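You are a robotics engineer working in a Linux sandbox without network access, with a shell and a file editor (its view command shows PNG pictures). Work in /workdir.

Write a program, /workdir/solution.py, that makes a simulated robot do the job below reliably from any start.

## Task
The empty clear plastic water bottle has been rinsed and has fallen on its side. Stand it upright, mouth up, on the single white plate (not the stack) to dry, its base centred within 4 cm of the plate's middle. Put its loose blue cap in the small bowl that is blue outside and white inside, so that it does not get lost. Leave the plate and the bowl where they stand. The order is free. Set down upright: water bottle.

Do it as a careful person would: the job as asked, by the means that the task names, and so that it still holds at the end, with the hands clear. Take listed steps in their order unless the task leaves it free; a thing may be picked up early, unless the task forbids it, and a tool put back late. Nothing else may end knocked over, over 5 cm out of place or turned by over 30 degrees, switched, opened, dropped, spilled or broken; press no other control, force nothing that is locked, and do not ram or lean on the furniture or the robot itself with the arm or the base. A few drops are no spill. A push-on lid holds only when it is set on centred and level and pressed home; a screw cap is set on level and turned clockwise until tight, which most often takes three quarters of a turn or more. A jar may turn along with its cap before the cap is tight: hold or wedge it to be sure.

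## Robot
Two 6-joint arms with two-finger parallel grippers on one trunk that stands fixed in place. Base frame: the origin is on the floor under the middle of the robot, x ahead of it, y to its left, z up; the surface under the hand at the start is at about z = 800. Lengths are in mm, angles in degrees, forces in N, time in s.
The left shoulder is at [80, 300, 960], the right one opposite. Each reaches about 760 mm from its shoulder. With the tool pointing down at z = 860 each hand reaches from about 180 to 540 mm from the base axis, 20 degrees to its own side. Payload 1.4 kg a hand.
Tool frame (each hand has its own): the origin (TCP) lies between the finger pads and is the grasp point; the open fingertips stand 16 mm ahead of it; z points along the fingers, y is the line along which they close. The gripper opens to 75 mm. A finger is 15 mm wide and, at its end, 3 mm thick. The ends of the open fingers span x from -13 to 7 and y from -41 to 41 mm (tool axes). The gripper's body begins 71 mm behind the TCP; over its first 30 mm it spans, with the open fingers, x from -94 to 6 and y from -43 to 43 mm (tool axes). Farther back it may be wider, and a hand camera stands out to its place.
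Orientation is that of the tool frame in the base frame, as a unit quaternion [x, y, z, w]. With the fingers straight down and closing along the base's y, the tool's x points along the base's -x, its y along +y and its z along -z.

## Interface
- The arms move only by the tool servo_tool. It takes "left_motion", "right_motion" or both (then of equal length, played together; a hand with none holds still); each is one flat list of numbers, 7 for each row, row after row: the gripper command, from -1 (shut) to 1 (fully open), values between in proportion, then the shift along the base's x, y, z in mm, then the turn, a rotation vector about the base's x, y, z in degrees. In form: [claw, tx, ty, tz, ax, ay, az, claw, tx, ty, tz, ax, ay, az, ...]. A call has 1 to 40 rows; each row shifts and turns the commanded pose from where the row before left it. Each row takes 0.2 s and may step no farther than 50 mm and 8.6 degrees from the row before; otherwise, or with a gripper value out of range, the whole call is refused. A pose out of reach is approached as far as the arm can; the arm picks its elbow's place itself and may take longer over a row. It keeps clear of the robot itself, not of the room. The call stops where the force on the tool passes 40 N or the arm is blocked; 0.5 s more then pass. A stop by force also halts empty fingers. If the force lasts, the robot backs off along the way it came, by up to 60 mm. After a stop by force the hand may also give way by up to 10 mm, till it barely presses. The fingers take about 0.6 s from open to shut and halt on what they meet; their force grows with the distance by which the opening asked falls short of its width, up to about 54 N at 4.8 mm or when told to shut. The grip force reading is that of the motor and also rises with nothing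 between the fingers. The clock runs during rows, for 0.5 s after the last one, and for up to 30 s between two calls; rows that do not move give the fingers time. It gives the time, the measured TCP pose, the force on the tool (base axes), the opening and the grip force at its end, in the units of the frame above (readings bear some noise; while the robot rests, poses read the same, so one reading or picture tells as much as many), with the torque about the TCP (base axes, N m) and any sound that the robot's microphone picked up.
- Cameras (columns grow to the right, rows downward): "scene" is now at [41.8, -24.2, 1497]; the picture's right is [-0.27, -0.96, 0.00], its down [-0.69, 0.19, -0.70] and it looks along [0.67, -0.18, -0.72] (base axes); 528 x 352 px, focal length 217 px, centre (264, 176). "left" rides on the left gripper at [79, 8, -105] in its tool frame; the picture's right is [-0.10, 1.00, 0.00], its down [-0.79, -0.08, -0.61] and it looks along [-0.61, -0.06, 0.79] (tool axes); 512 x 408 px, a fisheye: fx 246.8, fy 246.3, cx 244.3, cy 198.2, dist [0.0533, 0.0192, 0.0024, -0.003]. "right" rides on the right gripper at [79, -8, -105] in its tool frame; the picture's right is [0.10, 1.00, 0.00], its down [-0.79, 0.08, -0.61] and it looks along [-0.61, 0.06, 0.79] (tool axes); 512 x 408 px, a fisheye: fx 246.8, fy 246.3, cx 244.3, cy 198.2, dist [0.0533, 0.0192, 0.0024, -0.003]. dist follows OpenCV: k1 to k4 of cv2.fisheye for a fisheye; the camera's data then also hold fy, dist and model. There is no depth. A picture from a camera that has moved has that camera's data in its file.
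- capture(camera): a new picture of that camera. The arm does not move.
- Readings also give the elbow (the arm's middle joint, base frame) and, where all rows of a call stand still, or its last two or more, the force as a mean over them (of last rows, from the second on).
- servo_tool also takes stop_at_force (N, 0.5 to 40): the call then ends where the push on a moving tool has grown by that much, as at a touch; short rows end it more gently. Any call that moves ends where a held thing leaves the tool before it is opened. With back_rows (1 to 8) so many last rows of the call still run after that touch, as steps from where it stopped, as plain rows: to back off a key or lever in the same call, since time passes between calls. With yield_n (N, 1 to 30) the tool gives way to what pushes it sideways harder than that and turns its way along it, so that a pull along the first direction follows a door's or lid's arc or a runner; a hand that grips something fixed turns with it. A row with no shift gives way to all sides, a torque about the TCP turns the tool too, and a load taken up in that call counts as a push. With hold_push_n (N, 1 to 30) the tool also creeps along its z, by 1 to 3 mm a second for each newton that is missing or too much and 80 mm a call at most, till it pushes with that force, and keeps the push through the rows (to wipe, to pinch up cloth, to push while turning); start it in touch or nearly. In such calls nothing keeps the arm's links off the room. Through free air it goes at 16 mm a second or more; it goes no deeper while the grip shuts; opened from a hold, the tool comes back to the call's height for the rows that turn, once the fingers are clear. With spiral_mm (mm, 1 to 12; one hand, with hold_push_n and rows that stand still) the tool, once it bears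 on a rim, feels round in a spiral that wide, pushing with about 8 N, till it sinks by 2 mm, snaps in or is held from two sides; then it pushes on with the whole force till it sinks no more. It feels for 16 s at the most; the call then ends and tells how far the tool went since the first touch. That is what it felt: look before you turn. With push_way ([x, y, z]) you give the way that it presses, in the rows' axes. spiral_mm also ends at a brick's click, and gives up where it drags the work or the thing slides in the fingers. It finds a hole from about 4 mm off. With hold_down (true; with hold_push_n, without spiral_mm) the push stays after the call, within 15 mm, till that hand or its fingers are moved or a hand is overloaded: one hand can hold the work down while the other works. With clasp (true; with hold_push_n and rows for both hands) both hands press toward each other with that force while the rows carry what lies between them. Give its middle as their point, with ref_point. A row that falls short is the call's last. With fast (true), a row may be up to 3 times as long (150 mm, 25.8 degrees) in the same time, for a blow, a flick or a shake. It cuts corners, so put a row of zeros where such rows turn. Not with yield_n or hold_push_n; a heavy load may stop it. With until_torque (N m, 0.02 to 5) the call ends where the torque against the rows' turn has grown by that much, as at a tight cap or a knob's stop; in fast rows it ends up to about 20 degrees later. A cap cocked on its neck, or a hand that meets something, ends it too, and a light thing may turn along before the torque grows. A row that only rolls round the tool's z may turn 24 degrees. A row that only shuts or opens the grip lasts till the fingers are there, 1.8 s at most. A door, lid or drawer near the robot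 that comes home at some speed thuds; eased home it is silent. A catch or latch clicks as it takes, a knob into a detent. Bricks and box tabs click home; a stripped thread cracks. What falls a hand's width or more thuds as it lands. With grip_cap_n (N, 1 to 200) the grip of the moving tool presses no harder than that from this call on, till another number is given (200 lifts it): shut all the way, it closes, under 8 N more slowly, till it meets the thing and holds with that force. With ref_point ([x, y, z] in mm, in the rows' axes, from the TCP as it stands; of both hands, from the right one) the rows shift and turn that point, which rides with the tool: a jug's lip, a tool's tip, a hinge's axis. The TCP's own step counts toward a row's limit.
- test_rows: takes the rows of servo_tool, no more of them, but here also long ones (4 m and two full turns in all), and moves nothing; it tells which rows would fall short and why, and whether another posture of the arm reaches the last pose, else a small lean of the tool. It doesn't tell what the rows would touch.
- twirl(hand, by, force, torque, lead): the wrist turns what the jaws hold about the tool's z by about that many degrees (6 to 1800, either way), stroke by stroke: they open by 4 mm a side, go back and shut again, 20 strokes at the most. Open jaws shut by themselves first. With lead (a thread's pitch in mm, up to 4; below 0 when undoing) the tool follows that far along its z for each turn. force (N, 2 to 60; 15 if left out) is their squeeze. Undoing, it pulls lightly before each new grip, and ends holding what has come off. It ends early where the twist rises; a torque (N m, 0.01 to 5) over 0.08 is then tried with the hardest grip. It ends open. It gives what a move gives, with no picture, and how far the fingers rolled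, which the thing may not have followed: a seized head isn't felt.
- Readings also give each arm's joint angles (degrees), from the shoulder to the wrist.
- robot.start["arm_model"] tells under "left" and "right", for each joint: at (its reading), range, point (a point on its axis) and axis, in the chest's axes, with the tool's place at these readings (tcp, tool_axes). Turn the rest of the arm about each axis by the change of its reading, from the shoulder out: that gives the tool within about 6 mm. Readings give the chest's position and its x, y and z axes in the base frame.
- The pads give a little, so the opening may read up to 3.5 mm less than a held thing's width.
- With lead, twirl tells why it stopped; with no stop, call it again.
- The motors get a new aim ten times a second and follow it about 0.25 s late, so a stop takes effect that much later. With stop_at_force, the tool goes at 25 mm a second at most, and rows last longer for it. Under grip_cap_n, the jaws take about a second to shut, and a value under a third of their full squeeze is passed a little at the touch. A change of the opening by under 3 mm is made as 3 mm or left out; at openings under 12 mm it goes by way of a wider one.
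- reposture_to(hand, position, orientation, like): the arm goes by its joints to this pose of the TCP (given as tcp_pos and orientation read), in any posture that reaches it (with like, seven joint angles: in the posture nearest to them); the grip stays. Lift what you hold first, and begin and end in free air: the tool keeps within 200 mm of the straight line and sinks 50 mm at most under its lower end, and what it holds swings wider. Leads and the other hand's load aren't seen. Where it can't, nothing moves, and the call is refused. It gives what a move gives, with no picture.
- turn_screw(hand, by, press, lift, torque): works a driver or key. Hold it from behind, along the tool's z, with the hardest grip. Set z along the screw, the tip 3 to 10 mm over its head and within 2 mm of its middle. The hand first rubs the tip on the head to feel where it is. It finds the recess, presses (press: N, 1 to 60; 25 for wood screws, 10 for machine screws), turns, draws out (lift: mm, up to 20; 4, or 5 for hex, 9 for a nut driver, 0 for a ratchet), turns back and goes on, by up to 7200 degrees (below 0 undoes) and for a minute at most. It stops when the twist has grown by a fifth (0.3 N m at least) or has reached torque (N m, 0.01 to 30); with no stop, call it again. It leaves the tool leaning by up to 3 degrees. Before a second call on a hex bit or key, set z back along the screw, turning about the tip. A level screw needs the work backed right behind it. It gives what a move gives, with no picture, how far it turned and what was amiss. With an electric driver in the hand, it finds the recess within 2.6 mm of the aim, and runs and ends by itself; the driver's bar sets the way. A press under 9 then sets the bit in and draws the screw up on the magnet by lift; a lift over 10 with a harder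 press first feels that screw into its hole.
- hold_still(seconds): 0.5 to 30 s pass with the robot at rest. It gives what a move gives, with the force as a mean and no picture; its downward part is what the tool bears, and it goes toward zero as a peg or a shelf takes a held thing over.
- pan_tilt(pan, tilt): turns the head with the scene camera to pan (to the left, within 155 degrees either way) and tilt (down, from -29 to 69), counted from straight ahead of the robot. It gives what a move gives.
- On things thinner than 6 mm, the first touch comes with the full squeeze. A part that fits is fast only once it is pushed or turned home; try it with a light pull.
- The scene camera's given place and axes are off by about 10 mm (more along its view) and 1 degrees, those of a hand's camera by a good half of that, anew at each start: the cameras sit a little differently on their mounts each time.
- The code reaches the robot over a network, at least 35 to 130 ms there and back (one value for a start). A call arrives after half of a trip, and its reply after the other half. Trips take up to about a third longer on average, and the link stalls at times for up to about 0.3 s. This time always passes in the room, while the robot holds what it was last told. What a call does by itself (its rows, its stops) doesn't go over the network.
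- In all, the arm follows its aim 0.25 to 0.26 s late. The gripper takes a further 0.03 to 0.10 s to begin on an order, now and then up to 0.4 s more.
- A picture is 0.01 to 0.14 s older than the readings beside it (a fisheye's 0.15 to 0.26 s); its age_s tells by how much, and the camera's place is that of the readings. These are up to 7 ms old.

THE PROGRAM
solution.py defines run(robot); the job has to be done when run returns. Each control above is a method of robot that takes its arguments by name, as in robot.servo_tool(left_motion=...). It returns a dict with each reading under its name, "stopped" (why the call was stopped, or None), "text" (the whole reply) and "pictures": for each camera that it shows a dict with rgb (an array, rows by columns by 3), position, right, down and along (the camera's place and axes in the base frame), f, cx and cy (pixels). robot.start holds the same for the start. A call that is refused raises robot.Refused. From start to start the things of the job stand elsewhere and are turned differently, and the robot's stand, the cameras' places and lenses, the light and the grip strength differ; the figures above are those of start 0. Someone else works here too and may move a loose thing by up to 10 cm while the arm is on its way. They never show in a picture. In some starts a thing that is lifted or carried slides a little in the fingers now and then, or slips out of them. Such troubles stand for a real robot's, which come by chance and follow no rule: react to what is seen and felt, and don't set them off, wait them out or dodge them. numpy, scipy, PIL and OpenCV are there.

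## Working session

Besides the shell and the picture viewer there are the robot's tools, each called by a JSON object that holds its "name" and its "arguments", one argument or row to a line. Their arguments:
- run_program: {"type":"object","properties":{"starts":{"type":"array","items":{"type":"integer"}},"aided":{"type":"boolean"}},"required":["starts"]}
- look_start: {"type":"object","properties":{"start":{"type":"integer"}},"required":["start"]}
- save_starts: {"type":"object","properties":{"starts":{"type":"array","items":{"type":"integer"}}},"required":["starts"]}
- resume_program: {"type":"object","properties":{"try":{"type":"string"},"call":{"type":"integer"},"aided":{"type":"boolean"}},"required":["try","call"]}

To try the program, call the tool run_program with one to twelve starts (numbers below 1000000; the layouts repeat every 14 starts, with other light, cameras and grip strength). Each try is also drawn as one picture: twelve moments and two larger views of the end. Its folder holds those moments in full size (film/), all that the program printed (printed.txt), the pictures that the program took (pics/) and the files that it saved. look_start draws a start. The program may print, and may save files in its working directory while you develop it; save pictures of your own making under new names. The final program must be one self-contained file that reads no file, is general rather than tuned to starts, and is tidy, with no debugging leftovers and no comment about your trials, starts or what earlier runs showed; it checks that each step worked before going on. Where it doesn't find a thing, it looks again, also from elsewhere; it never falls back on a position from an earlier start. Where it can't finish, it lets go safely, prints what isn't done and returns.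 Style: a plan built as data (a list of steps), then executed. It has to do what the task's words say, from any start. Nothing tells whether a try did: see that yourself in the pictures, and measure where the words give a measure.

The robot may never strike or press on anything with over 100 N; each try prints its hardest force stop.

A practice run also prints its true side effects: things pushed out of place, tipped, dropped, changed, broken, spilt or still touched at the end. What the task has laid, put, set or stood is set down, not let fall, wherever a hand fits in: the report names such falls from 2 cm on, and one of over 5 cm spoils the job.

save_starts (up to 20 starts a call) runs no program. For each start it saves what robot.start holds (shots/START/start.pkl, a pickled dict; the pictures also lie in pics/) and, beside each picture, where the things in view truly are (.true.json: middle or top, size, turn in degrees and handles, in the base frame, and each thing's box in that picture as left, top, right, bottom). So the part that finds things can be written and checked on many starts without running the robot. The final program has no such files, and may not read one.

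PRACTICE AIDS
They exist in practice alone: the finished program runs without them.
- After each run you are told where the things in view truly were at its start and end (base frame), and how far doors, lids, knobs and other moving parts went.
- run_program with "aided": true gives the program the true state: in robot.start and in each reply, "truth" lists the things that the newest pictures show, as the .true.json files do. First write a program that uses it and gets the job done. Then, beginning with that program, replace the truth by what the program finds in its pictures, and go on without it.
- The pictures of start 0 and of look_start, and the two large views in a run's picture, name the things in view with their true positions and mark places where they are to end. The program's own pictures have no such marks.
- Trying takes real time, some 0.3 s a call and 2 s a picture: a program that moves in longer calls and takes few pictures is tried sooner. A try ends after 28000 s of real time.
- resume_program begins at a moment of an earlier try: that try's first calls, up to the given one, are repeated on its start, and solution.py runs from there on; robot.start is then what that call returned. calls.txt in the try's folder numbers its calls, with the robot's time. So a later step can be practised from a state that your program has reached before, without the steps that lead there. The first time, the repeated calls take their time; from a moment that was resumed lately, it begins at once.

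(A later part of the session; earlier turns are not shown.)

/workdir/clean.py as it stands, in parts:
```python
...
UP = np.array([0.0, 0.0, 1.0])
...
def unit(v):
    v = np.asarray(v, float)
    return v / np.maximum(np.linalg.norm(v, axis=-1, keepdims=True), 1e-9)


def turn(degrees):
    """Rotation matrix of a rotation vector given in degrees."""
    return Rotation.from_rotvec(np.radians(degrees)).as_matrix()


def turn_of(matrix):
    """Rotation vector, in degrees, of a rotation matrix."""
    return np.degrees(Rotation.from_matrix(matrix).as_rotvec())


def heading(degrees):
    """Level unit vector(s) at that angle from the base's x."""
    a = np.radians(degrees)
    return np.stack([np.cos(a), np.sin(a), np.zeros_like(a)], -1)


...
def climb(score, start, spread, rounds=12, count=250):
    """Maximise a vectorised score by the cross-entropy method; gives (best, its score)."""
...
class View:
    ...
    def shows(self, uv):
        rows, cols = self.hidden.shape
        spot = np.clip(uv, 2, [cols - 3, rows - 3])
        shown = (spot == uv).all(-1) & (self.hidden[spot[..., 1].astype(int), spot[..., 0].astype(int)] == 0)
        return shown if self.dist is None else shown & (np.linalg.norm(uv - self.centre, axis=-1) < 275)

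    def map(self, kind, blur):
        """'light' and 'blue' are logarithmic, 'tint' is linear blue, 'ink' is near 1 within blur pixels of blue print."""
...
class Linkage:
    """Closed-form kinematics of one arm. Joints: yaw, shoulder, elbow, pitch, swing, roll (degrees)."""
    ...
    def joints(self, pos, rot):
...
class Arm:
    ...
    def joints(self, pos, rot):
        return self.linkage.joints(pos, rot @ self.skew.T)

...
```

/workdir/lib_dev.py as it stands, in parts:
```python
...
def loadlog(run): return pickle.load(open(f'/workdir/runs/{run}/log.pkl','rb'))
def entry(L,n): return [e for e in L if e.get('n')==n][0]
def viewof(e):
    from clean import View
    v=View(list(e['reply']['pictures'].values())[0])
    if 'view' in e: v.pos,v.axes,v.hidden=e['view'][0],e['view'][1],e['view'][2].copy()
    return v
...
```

View /tmp/m.png

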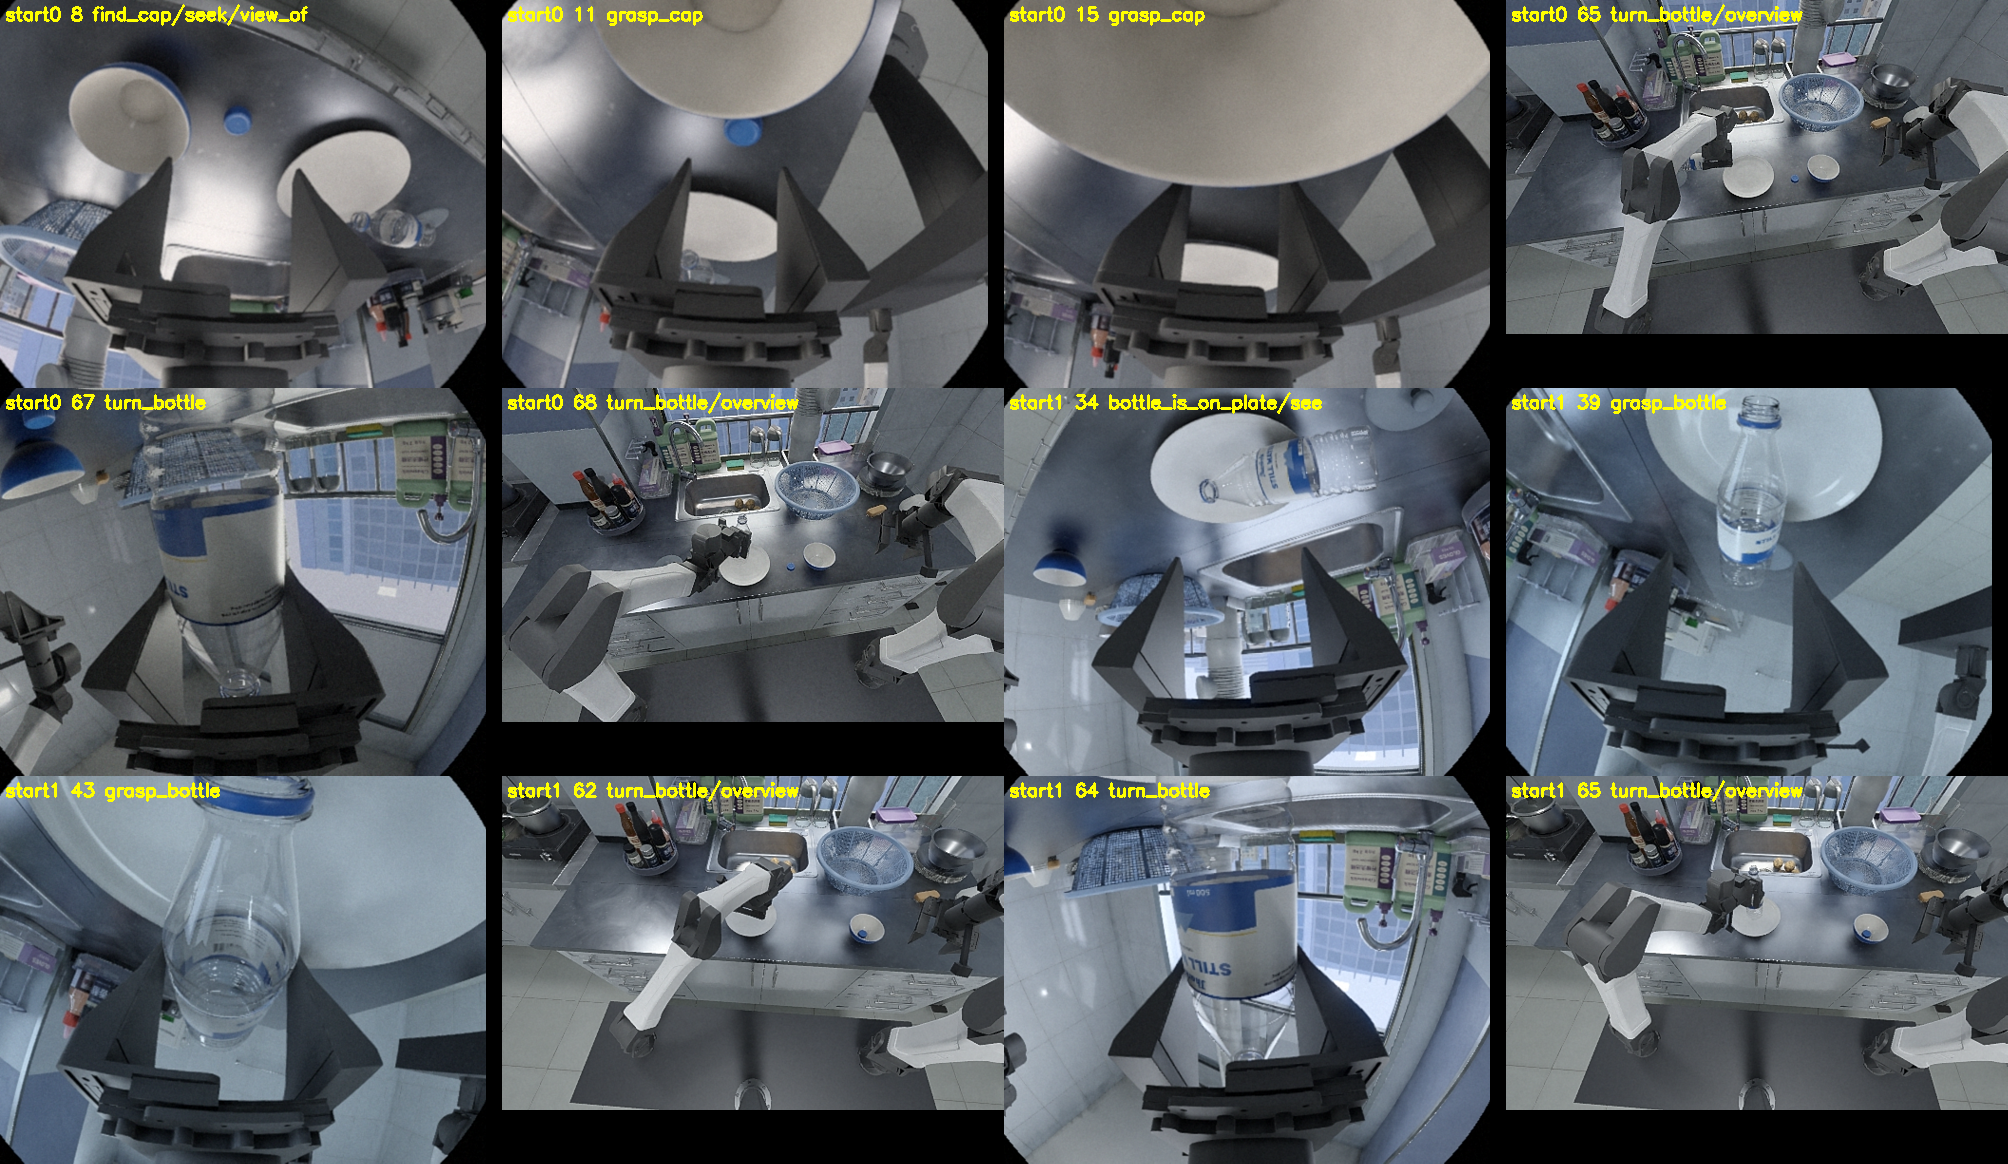

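```bash
cd /workdir; cat > /tmp/r.py <<'E'
import sys,re,glob;sys.path.insert(0,'/workdir')
from lib_dev import *
from clean import *
np.set_printoptions(precision=2,suppress=True,linewidth=200)
D=[]
for run in ['007_start3']+[f'008_start{s}' for s in (0,1,2,4,5,6)]:
    L=loadlog(run);f=f'runs/{run}/trace.txt';f=f if os.path.exists(f) else f'runs/{run}/printed.txt'
    for l in open(f):
        m=re.match(r'(\d+)   look',l)
        if m: e=entry(L,int(m[1]))
        m=re.match(r' +(sight|track|held) (\w+) ([\d.]+) at \[.*?\] err \[(.*?)\]',l)
        if m:
            err=np.array(m[4].split(),float);h=e['kw']['camera'];pos,rot=e['pose'];w=rot@turn_of(e['skew'])
            K=Linkage(L[0]['reply']['arm_model'][h],np.array(L[0]['reply']['chest position']))
            if m[1]=='sight' or (run=='008_start0' and (m[2]=='cap' or m[1]=='held')): continue
            D.append((run,h,m[2],err,np.radians(w),pos,rot,K,m[1]))
A=[];b=[]
for run,h,k,err,w,pos,rot,K,_ in D:
    q=K.joints(pos,rot);side=heading(q[0]+90);ahead=heading(q[0])
    wr=pos+rot@K.wrist
    wp=side*(w@side);wy=UP*w[2];wa=ahead*(w@ahead)
    A.append(np.c_[np.cross(wp,pos-wr),np.cross(wp,wr-K.foot),np.cross(wy+wa,pos-wr),np.cross(wy,wr-K.foot)]);b.append(-err)
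A=np.array(A);b=np.array(b)
x=np.linalg.lstsq(A.reshape(-1,4),b.ravel(),rcond=None)[0];print(x,b.std(0),(b-A@x).std(0),(b-A@x).mean(0))
A1=(A[...,0]+A[...,2])[...,None];x1=np.linalg.lstsq(A1.reshape(-1,1),b.ravel(),rcond=None)[0];print(x1,(b-A1@x1).std(0),np.abs(b-A1@x1).max(0))
for d,a,bb in zip(D,A1,b):
    if d[-1]=='held': print(d[0],d[1],d[2],bb,a[:,0],np.degrees(d[4]))
E
python /tmp/r.py
```

```text
[ 0.62  0.22  0.51 -0.  ] [3.78 4.27 6.35] [4.26 3.96 3.79] [-0.02  1.03 -0.15]
[0.61] [4.5  3.99 4.81] [12.91 12.3  16.47]
007_start3 left bottle [-2.1  2.3 -0.8] [-3.97 -0.24 -0.8 ] [-0.38  0.65  1.67]
007_start3 left bottle [-1.4  3.7 -1. ] [-1.72 -0.21 -0.41] [-0.38 -0.25  1.72]
007_start3 left bottle [-2.1  6.2 -5.2] [-1.79 -0.2  -2.  ] [-0.12  1.18 -0.01]
007_start3 left bottle [-0.9  6.5 -4.7] [-4.58 -3.22 -1.72] [-0.07  1.   -1.68]
007_start3 left bottle [-1.6  6.6 -5.2] [-4.47 -2.   -3.34] [-0.09  1.87 -1.  ]
008_start1 left bottle [-1.3  8.3  6. ] [-7.68  8.38  3.76] [ 3.9   3.58 -0.01]
008_start1 left bottle [ -1.2  13.8 -20.2] [ -3.69   5.21 -11.13] [3.07 3.04 0.4 ]
008_start1 left bottle [  8.3   5.3 -22.7] [ -4.34   2.3  -10.41] [ 2.79  2.71 -0.57]
008_start1 left bottle [  7.5   8.2 -22.6] [ -5.65   3.15 -11.08] [ 2.8   3.25 -0.51]
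008_start1 left bottle [  7.7   9.  -22.9] [ -4.59   4.09 -10.46] [ 2.81  2.97 -0.07]
008_start2 left bottle [ 0.2  0.4 -0.4] [-0.51 -0.83 -0.61] [ 1.55  2.21 -4.31]
008_start2 left bottle [ 2.   5.6 -4.3] [ 0.87  4.99 -3.27] [ 4.26 -1.11 -0.57]
008_start2 left bottle [ 0.5  3.  -5. ] [-0.15  3.13 -3.63] [ 4.   -1.1  -1.11]
008_start2 left bottle [ 0.3  2.9 -4.9] [-1.86  2.06 -5.36] [ 3.94 -0.34 -1.5 ]
008_start4 left bottle [-2.2 -0.2  0.7] [-2.33  1.03  0.13] [-0.09 -0.6   3.15]
008_start4 left bottle [-5.5  3.9  2.2] [-1.09 -1.73 -0.06] [-1.8   1.13  0.31]
008_start4 left bottle [-4.7  4.6  3.6] [1.05 1.69 0.14] [-1.69  0.91  1.71]
008_start4 left bottle [-5.2  4.5  2.4] [-0.88 -2.51  1.17] [-1.91  0.67 -0.01]
008_start5 left bottle [-2.6  1.6  0.6] [-1.28  1.99  0.61] [ 0.24 -0.73  2.88]
008_start5 left bottle [-1.4  4.7 -2.9] [-0.38  0.98 -1.51] [-1.61  1.43  1.33]
008_start5 left bottle [-2.5  2.3 -3.3] [-1.67 -1.27 -1.71] [-1.84  1.71  0.54]
008_start5 left bottle [-2.6  2.2 -3.1] [-0.87  0.56 -2.12] [-1.77  1.81  1.2 ]
008_start6 left bottle [ 5.3  6.1 -4.2] [-6.52 10.78  4.37] [4.13 2.35 0.36]
008_start6 left bottle [ 11.7   6.9 -17.6] [-1.29  6.89 -9.69] [4.55 1.28 0.3 ]
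008_start6 left bottle [ 11.1   5.1 -17.1] [-0.93  6.35 -9.5 ] [4.4  1.04 0.27]
008_start6 left bottle [ 11.    4.7 -18.8] [ -3.11   4.7  -11.15] [ 4.41  1.74 -0.49]
```

```bash
cd /workdir; cat > /tmp/s.py <<'E'
import sys,re,glob,time;sys.path.insert(0,'/workdir')
from lib_dev import *
from clean import *
np.set_printoptions(precision=1,suppress=True,linewidth=200)
def rawview(e):
    v=viewof(e);pos,rot=e['pose'];R=rot@e['skew'].T@rot.T;v.pos=pos+R@(v.pos-pos);v.axes=R@v.axes;return v,R@rot
def lines(view):
    grey = np.clip(128 + 80 * view.map("light", 0.7), 0, 255).astype(np.uint8)
    lines = cv2.createLineSegmentDetector(cv2.LSD_REFINE_STD, 1.0, 0.6, 1.0).detect(grey)[0]
    ends = lines.reshape(-1, 2, 2).astype(float)
    length = np.linalg.norm(ends[:, 0] - ends[:, 1], axis=1)
    keep = (length > 14) & view.shows(ends).all(-1) & view.shows(ends.mean(1))
    rays, length = view.rays(ends[keep]), np.minimum(length[keep], 70)
    plane, middle = unit(np.cross(rays[:, 0], rays[:, 1])), unit(rays.sum(1))
    lever = np.sqrt(np.maximum(1 - middle ** 2, 0.05)) * np.radians(0.5 + 18 / length)[:, None]
    def score(turns, width):
        return (np.exp(-0.5 * ((np.abs(np.einsum("nij,mj->nmi", turn(turns), plane)) / lever).min(-1) / width) ** 2) * length).sum(-1) / 30 - (turns ** 2).sum(-1) / 50
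    return score
if __name__=='__main__':
  g=np.stack(np.meshgrid(*[np.arange(-7.5,7.6,1.25)]*3),-1).reshape(-1,3)
  for run in sys.argv[1:]:
    for e in loadlog(run):
        if 'view' not in e: continue
        v,R=rawview(e);sc=lines(v);t=time.time()
        s=sc(g,1.5);res=[]
        for k in range(3):
            i=np.argmax(s);b,x=climb(lambda t:sc(t,1.0),g[i],[.7]*3,6,120);res.append((x,b));s[np.linalg.norm(g-g[i],axis=1)<3]=-99
        res.sort(key=lambda r:-r[0]);old=turn_of(e['skew']);d=np.linalg.norm(R.T@res[0][1]-old)
        print(run,e['n'],e['tag'][:14],'old',old,f"{sc((R@old)[None],1.0)[0]:.1f}",'|',*[f"{R.T@b} {x:.1f}" for x,b in res],'***' if d>1.5 else '',f'{time.time()-t:.2f}')
E
python /tmp/s.py 007_start3 008_start0 008_start1
```

```text
007_start3 6 cap_is_in_bowl old [0.2 1.  2.5] 23.9 | [0.3 1.  2.5] 23.9 [0.3 1.  2.4] 23.9 [0.3 1.  2.4] 23.9  0.05
007_start3 8 find_cap/seek/ old [-0.   1.5  1.2] 47.9 | [-0.   1.5  1.2] 47.9 [0.  1.6 1.3] 47.7 [-1.1  4.5  1.5] 44.1  0.07
007_start3 11 grasp_cap old [-0.3  0.8  1.1] 41.2 | [-0.3  0.8  1.2] 41.2 [-0.4  0.8  1.1] 41.2 [-0.4  0.9  1.2] 41.1  0.06
007_start3 14 grasp_cap old [-0.   1.1  1.3] 36.5 | [-0.   1.1  1.3] 36.6 [-0.1  1.3  1.4] 36.5 [-0.2  1.3  1.4] 36.5  0.04
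007_start3 16 grasp_cap old [-0.2  1.2  1.3] 37.1 | [-0.1  1.1  1.3] 37.1 [-0.2  1.2  1.3] 37.1 [1.7 0.8 6. ] 26.7  0.04
007_start3 20 lower_cap/seek old [-0.9  1.6  0.1] 31.1 | [-0.9  1.6  0.1] 31.1 [-0.9  1.6  0. ] 31.1 [-1.   1.6  0. ] 31.1  0.05
007_start3 22 lower_cap old [-0.2  1.3  1. ] 23.7 | [-0.2  1.3  1. ] 23.7 [-0.2  1.3  1. ] 23.7 [ 2.  -0.4  9.1] 21.7  0.05
007_start3 28 cap_is_in_bowl old [-0.7  1.5  0.7] 23.4 | [-0.7  1.5  0.7] 23.4 [-0.7  1.5  0.8] 23.4 [ 1.5 -0.6  6.1] 20.6  0.05
007_start3 31 bottle_is_on_p old [-0.  -2.3  1.1] 52.2 | [ 0.5  1.2 -2.1] 54.6 [-0.  -2.3  1.1] 52.2 [ 2.   0.8 -0.7] 50.4 *** 0.06
007_start3 33 find_bottle/se old [-2.3 -2.8 -3. ] 26.6 | [ 1.8  1.2 -1.6] 27.3 [-2.3 -2.8 -3. ] 26.6 [-2.2 -2.8 -3. ] 26.6 *** 0.06
007_start3 35 grasp_bottle old [-0.6  0.3 -2.4] 47.0 | [-0.6  0.3 -2.5] 47.0 [-0.6  0.1 -2.4] 46.6 [-5.8  0.6 -4.2] 43.6  0.04
007_start3 38 grasp_bottle old [ 0.5  0.1 -1.8] 49.4 | [ 0.5  0.1 -1.8] 49.4 [ 0.5  0.1 -1.8] 49.4 [ 0.5  0.1 -1.8] 49.4  0.03
007_start3 40 grasp_bottle old [ 0.7  1.3 -3. ] 51.0 | [ 0.7  1.3 -3. ] 51.0 [ 0.8  1.2 -2.9] 50.9 [ 0.6  1.3 -3.1] 50.9  0.04
007_start3 43 grasp_bottle old [ 1.  -0.1 -1.5] 60.8 | [ 1.  -0.1 -1.5] 60.8 [ 1.  -0.1 -1.5] 60.8 [ 1.  -0.1 -1.5] 60.8  0.04
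007_start3 46 turn_bottle old [ 0.3  0.9 -0.8] 91.4 | [ 0.3  0.9 -0.9] 91.4 [ 0.3  0.9 -0.8] 91.4 [ 0.2  0.8 -0.8] 91.2  0.08
007_start3 63 bottle_is_on_p old [ 0.3  1.  -1.9] 57.3 | [ 0.3  1.  -1.8] 57.3 [ 0.4  1.  -1.9] 57.3 [ 0.   0.3 -1.5] 56.1  0.06
007_start3 65 find_bottle/se old [ 0.9  0.2 -1.7] 33.8 | [ 0.9  0.1 -1.6] 33.8 [ 0.9  0.1 -1.6] 33.7 [ 0.8  0.5 -1.9] 33.4  0.05
007_start3 67 grasp_bottle old [ 0.9 -0.7 -1.2] 51.1 | [ 0.9 -0.8 -1.1] 51.1 [ 1.  -0.9 -1.1] 51.1 [ 1.  -0.9 -1. ] 51.1  0.04
007_start3 69 grasp_bottle old [ 0.9 -0.4 -1.3] 50.4 | [ 0.9 -0.4 -1.2] 50.4 [ 0.9 -0.3 -1.3] 50.4 [ 0.9 -0.4 -1.2] 50.4  0.03
007_start3 73 grasp_bottle old [ 1.3 -1.  -0.3] 52.6 | [ 1.3 -1.  -0.3] 52.6 [ 1.2 -1.1 -0.2] 52.6 [ 1.5 -1.1 -0.1] 52.4  0.04
007_start3 76 grasp_bottle old [ 0.1 -0.1 -1.8] 58.6 | [ 0.2 -0.1 -1.8] 58.6 [ 0.1 -0.1 -1.8] 58.6 [ 0.2 -0.1 -1.8] 58.5  0.04
007_start3 79 turn_bottle old [ 0.3  0.8 -0.9] 92.5 | [ 0.3  0.8 -0.8] 92.5 [ 0.2  0.7 -0.9] 92.4 [ 0.4  0.8 -0.9] 92.4  0.08
007_start3 83 lower_bottle old [ 1.8  0.6 -0.3] 78.6 | [ 1.9  0.6 -0.4] 78.8 [-0.2  0.7 -0.9] 78.5 [-0.2  0.6 -0.7] 78.4  0.07
007_start3 91 lower_bottle old [ 1.3  1.3 -1.1] 82.6 | [ 1.2  1.3 -1.1] 82.6 [ 1.2  1.3 -1.1] 82.6 [ 1.3  1.1 -1. ] 82.0  0.07
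007_start3 95 bottle_is_on_p old [ 0.1  0.8 -1.6] 55.2 | [ 0.1  0.9 -1.6] 55.2 [ 0.1  0.7 -1.6] 55.1 [ 0.6  1.7 -2. ] 53.9  0.06
008_start0 6 cap_is_in_bowl old [-1.3 -2.4 -2.8] 27.8 | [-1.3 -2.4 -2.8] 27.8 [-1.3 -2.4 -2.8] 27.8 [-1.3 -2.9 -2.8] 27.7  0.04
008_start0 8 find_cap/seek/ old [-2.7 -1.7 -2.8] 42.1 | [-2.7 -1.7 -2.8] 42.1 [-2.3 -2.7 -2.8] 42.1 [-2.7 -1.9 -2.8] 42.1  0.05
008_start0 11 grasp_cap old [ 3.3 -2.1 -3. ] 24.8 | [ 3.3 -2.1 -2.9] 24.9 [ 3.3 -2.2 -2.9] 24.8 [ 3.5 -2.1 -2.9] 24.8  0.02
008_start0 15 grasp_cap old [ 2.7 -2.6 -2.8] 13.1 | [ 4.2 -2.7  2.6] 13.3 [ 2.7 -2.6 -2.7] 13.1 [ 2.6 -2.6 -2.7] 13.1 *** 0.02
008_start0 23 cap_is_in_bowl old [-1.  -3.6 -3. ] 30.0 | [-1.  -3.5 -3. ] 30.0 [-1.  -3.5 -3. ] 30.0 [-0.7 -2.4 -3. ] 29.6  0.04
008_start0 25 find_cap/seek/ old [-1.4 -4.  -2.9] 45.7 | [-1.4 -4.  -2.9] 45.7 [-1.4 -4.  -2.9] 45.7 [-1.2 -4.2 -2.9] 45.7  0.05
008_start0 28 grasp_cap old [ 3.1 -2.3 -3. ] 25.6 | [ 3.1 -2.3 -3. ] 25.6 [ 3.2 -2.3 -3. ] 25.6 [ 3.2 -2.3 -3. ] 25.6  0.03
008_start0 32 grasp_cap old [ 2.8 -2.8 -2.9] 12.2 | [ 2.8 -2.8 -2.9] 12.2 [ 2.8 -2.8 -2.8] 12.2 [ 3.8 -2.9  0.6] 10.7  0.01
008_start0 39 cap_is_in_bowl old [ 1.5 -1.6 -2.8] 38.4 | [ 1.4 -1.6 -2.8] 38.4 [-1.4 -3.5 -2.9] 38.0 [-4.2 -7.7 -3.3] 36.7  0.04
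008_start0 41 find_cap/seek/ old [-2. -4. -3.] 37.4 | [-1.9 -4.  -3. ] 37.4 [-1.9 -4.  -3. ] 37.4 [-2. -4. -3.] 37.4  0.05
008_start0 44 grasp_cap old [ 2.9 -2.3 -3.4] 27.2 | [ 2.8 -2.3 -3.3] 27.2 [ 2.9 -2.3 -3.4] 27.2 [ 2.8 -2.3 -3.4] 27.2  0.03
008_start0 46 grasp_cap old [ 2.1 -2.5 -3.9] 14.3 | [ 3.1 -2.6 -0.7] 14.5 [ 3.2 -2.6 -0.5] 14.5 [ 2.2 -2.5 -3.4] 14.4 *** 0.02
008_start0 53 bottle_is_on_p old [-0.8 -0.6  2.7] 66.5 | [-0.8 -0.6  2.7] 66.4 [-0.8 -0.7  2.7] 66.4 [-0.9 -0.7  2.8] 66.2  0.07
008_start0 55 find_bottle/se old [-0.5  0.2  2.1] 25.4 | [-0.5  0.2  2.1] 25.4 [-0.4  0.1  2.1] 25.4 [-3.3 -3.9  1.3] 21.6  0.04
008_start0 57 grasp_bottle old [-1.4  0.2  1.9] 57.9 | [-1.4  0.2  1.8] 57.9 [-1.4  0.3  1.8] 57.9 [-1.4  0.2  1.9] 57.9  0.04
008_start0 59 grasp_bottle old [0.3 0.3 2.4] 58.7 | [0.2 0.3 2.4] 58.7 [0.2 0.2 2.4] 58.7 [0.2 0.2 2.4] 58.7  0.04
008_start0 61 grasp_bottle old [-0.6  0.4  2.2] 48.1 | [-0.6  0.4  2.2] 48.1 [-0.7  0.8  1.7] 47.4 [0.5 0.4 2.5] 46.9  0.04
008_start0 64 grasp_bottle old [-1.   0.6  2. ] 47.6 | [-1.   0.6  2. ] 47.6 [-1.   0.7  2. ] 47.6 [-0.9  0.7  2. ] 47.6  0.04
008_start0 67 turn_bottle old [-0.6 -0.3  2.8] 78.1 | [-0.6 -0.2  2.8] 78.1 [-0.6 -0.2  2.7] 78.0 [-1.8  0.   2.4] 76.3  0.08
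008_start0 71 lower_bottle old [-1.4 -0.2  2.6] 86.2 | [-1.4 -0.2  2.6] 86.2 [-1.5 -0.2  2.6] 86.2 [-1.3 -0.3  2.6] 86.1  0.08
008_start0 80 lower_bottle old [-1.  -0.7  3. ] 83.5 | [-0.9 -0.7  3. ] 83.5 [-0.9 -0.8  3. ] 83.5 [-0.9 -0.7  3. ] 83.5  0.07
008_start0 84 bottle_is_on_p old [-0.6 -0.6  2.4] 53.6 | [-0.6 -0.6  2.4] 53.6 [-0.6 -0.5  2.3] 53.6 [-0.7 -0.6  2.4] 53.6  0.07
008_start1 6 cap_is_in_bowl old [-0.1 -0.6 -1.3] 18.5 | [-0.  -0.7 -1.3] 18.5 [-0.  -0.6 -1.3] 18.5 [ 3.1 -3.   3. ] 17.7  0.04
008_start1 8 find_cap/seek/ old [ 0.  -0.4 -0.9] 41.1 | [ 0.  -0.4 -0.9] 41.1 [ 0.2 -0.2 -0.9] 40.7 [ 0.4 -0.3 -0.8] 40.4  0.04
008_start1 11 grasp_cap old [ 0.8  0.  -1.2] 36.7 | [ 0.8  0.  -1.2] 36.7 [ 0.7 -0.  -1.2] 36.7 [ 0.8 -0.1 -1.3] 36.7  0.04
008_start1 14 grasp_cap old [-0.5 -1.  -1.2] 26.0 | [-0.4 -1.  -1.2] 26.0 [-0.5 -1.  -1.2] 26.0 [-0.9 -0.4 -1.2] 24.0  0.04
008_start1 17 grasp_cap old [-5.3 -1.2  0.1] 18.2 | [ 3.3  2.4 -1.8] 18.3 [-5.3 -1.2  0.1] 18.2 [-0.2 -0.5 -0.9] 17.9 *** 0.03
008_start1 21 lower_cap/seek old [-0.4 -0.9 -0.7] 22.7 | [-0.3 -0.9 -0.7] 22.7 [-0.3 -0.9 -0.7] 22.7 [-0.2 -0.9 -0.7] 22.7  0.03
008_start1 23 lower_cap old [ 1.8 -1.1  2.9] 22.4 | [ 1.8 -1.1  2.9] 22.4 [ 1.9 -1.   3. ] 22.4 [-0.1 -0.6 -0.3] 22.0  0.04
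008_start1 31 cap_is_in_bowl old [-1.6  0.3 -3.4] 18.4 | [-1.8  0.4 -3.6] 18.5 [-1.8  0.5 -3.7] 18.4 [-1.9  0.5 -3.8] 18.4  0.04
008_start1 34 bottle_is_on_p old [-0.4  5.1  0.6] 63.7 | [-0.4  5.   0.6] 63.7 [-0.4  5.   0.7] 63.7 [-0.3  5.1  0.6] 63.6  0.06
008_start1 36 find_bottle/se old [-1.3  3.1  0.7] 26.5 | [-1.4  3.   0.7] 26.5 [-1.4  3.1  0.7] 26.5 [-1.5  3.2  0.5] 26.5  0.05
008_start1 39 grasp_bottle old [ 0.7  0.6 -1.1] 43.9 | [ 0.7  0.6 -1.1] 44.0 [ 0.7  0.6 -1. ] 43.9 [ 0.8  0.6 -1.1] 43.9  0.04
008_start1 41 grasp_bottle old [ 0.5  0.5 -1. ] 38.8 | [ 0.5  0.5 -1. ] 38.8 [ 0.5  0.5 -1. ] 38.8 [ 0.6  0.5 -1. ] 38.7  0.05
008_start1 43 grasp_bottle old [ 0.4  0.1 -1.5] 37.2 | [ 0.4  0.1 -1.4] 37.2 [ 0.4  0.2 -1.4] 37.2 [ 0.4  0.  -1.7] 37.1  0.05
008_start1 50 bottle_is_on_p old [-0.1  5.2  0.3] 44.1 | [-0.1  5.1  0.3] 44.1 [-0.1  5.2  0.3] 44.1 [-0.1  5.2  0.3] 44.1  0.06
008_start1 52 find_bottle/se old [-1.7  1.1  1.5] 24.1 | [-1.8  1.   1.5] 24.1 [-1.4  3.3  0.9] 23.2 [-9.8 -2.1 -3. ] 21.5  0.05
008_start1 54 grasp_bottle old [1.7 2.6 3.2] 57.8 | [1.7 2.6 3.2] 57.8 [1.8 2.7 3.2] 57.8 [1.7 2.6 3.3] 57.8  0.05
008_start1 56 grasp_bottle old [1.5 2.9 2.9] 46.3 | [1.4 2.8 2.9] 46.3 [1.4 2.8 2.9] 46.3 [-2.5  3.5  1.2] 45.4  0.05
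008_start1 58 grasp_bottle old [-3.5  6.1 -1.5] 49.0 | [-3.5  6.1 -1.5] 49.0 [-3.5  3.3  1. ] 47.8 [ 1.3  6.6 -0.3] 46.4  0.04
008_start1 61 grasp_bottle old [3.1 3.3 2.8] 56.1 | [3.1 3.3 2.8] 56.1 [3.1 3.3 2.8] 56.1 [-1.5  3.8  0.9] 52.0  0.05
008_start1 64 turn_bottle old [-0.8  4.1  1. ] 91.6 | [-0.8  4.1  1. ] 91.6 [-0.8  4.1  1. ] 91.6 [-0.7  4.1  1. ] 91.5  0.07
008_start1 68 lower_bottle old [0.3 3.8 0.8] 91.0 | [0.3 3.8 0.8] 91.0 [0.3 3.8 0.8] 91.0 [0.2 3.8 0.9] 90.9  0.08
008_start1 71 lower_bottle old [0.3 4.3 0.6] 100.5 | [0.4 4.3 0.6] 100.5 [0.2 4.3 0.5] 100.3 [0.2 3.8 0.9] 98.5  0.07
008_start1 75 lower_bottle old [-0.1  4.   0.7] 95.7 | [-0.1  4.   0.7] 95.7 [-0.1  4.   0.7] 95.6 [0.2 4.  0.7] 95.5  0.07
008_start1 79 bottle_is_on_p old [-0.3  4.8  0.7] 46.0 | [-1.3  3.9  0.6] 46.1 [-1.3  3.9  0.6] 46.1 [-0.3  4.7  0.8] 46.0  0.05
```

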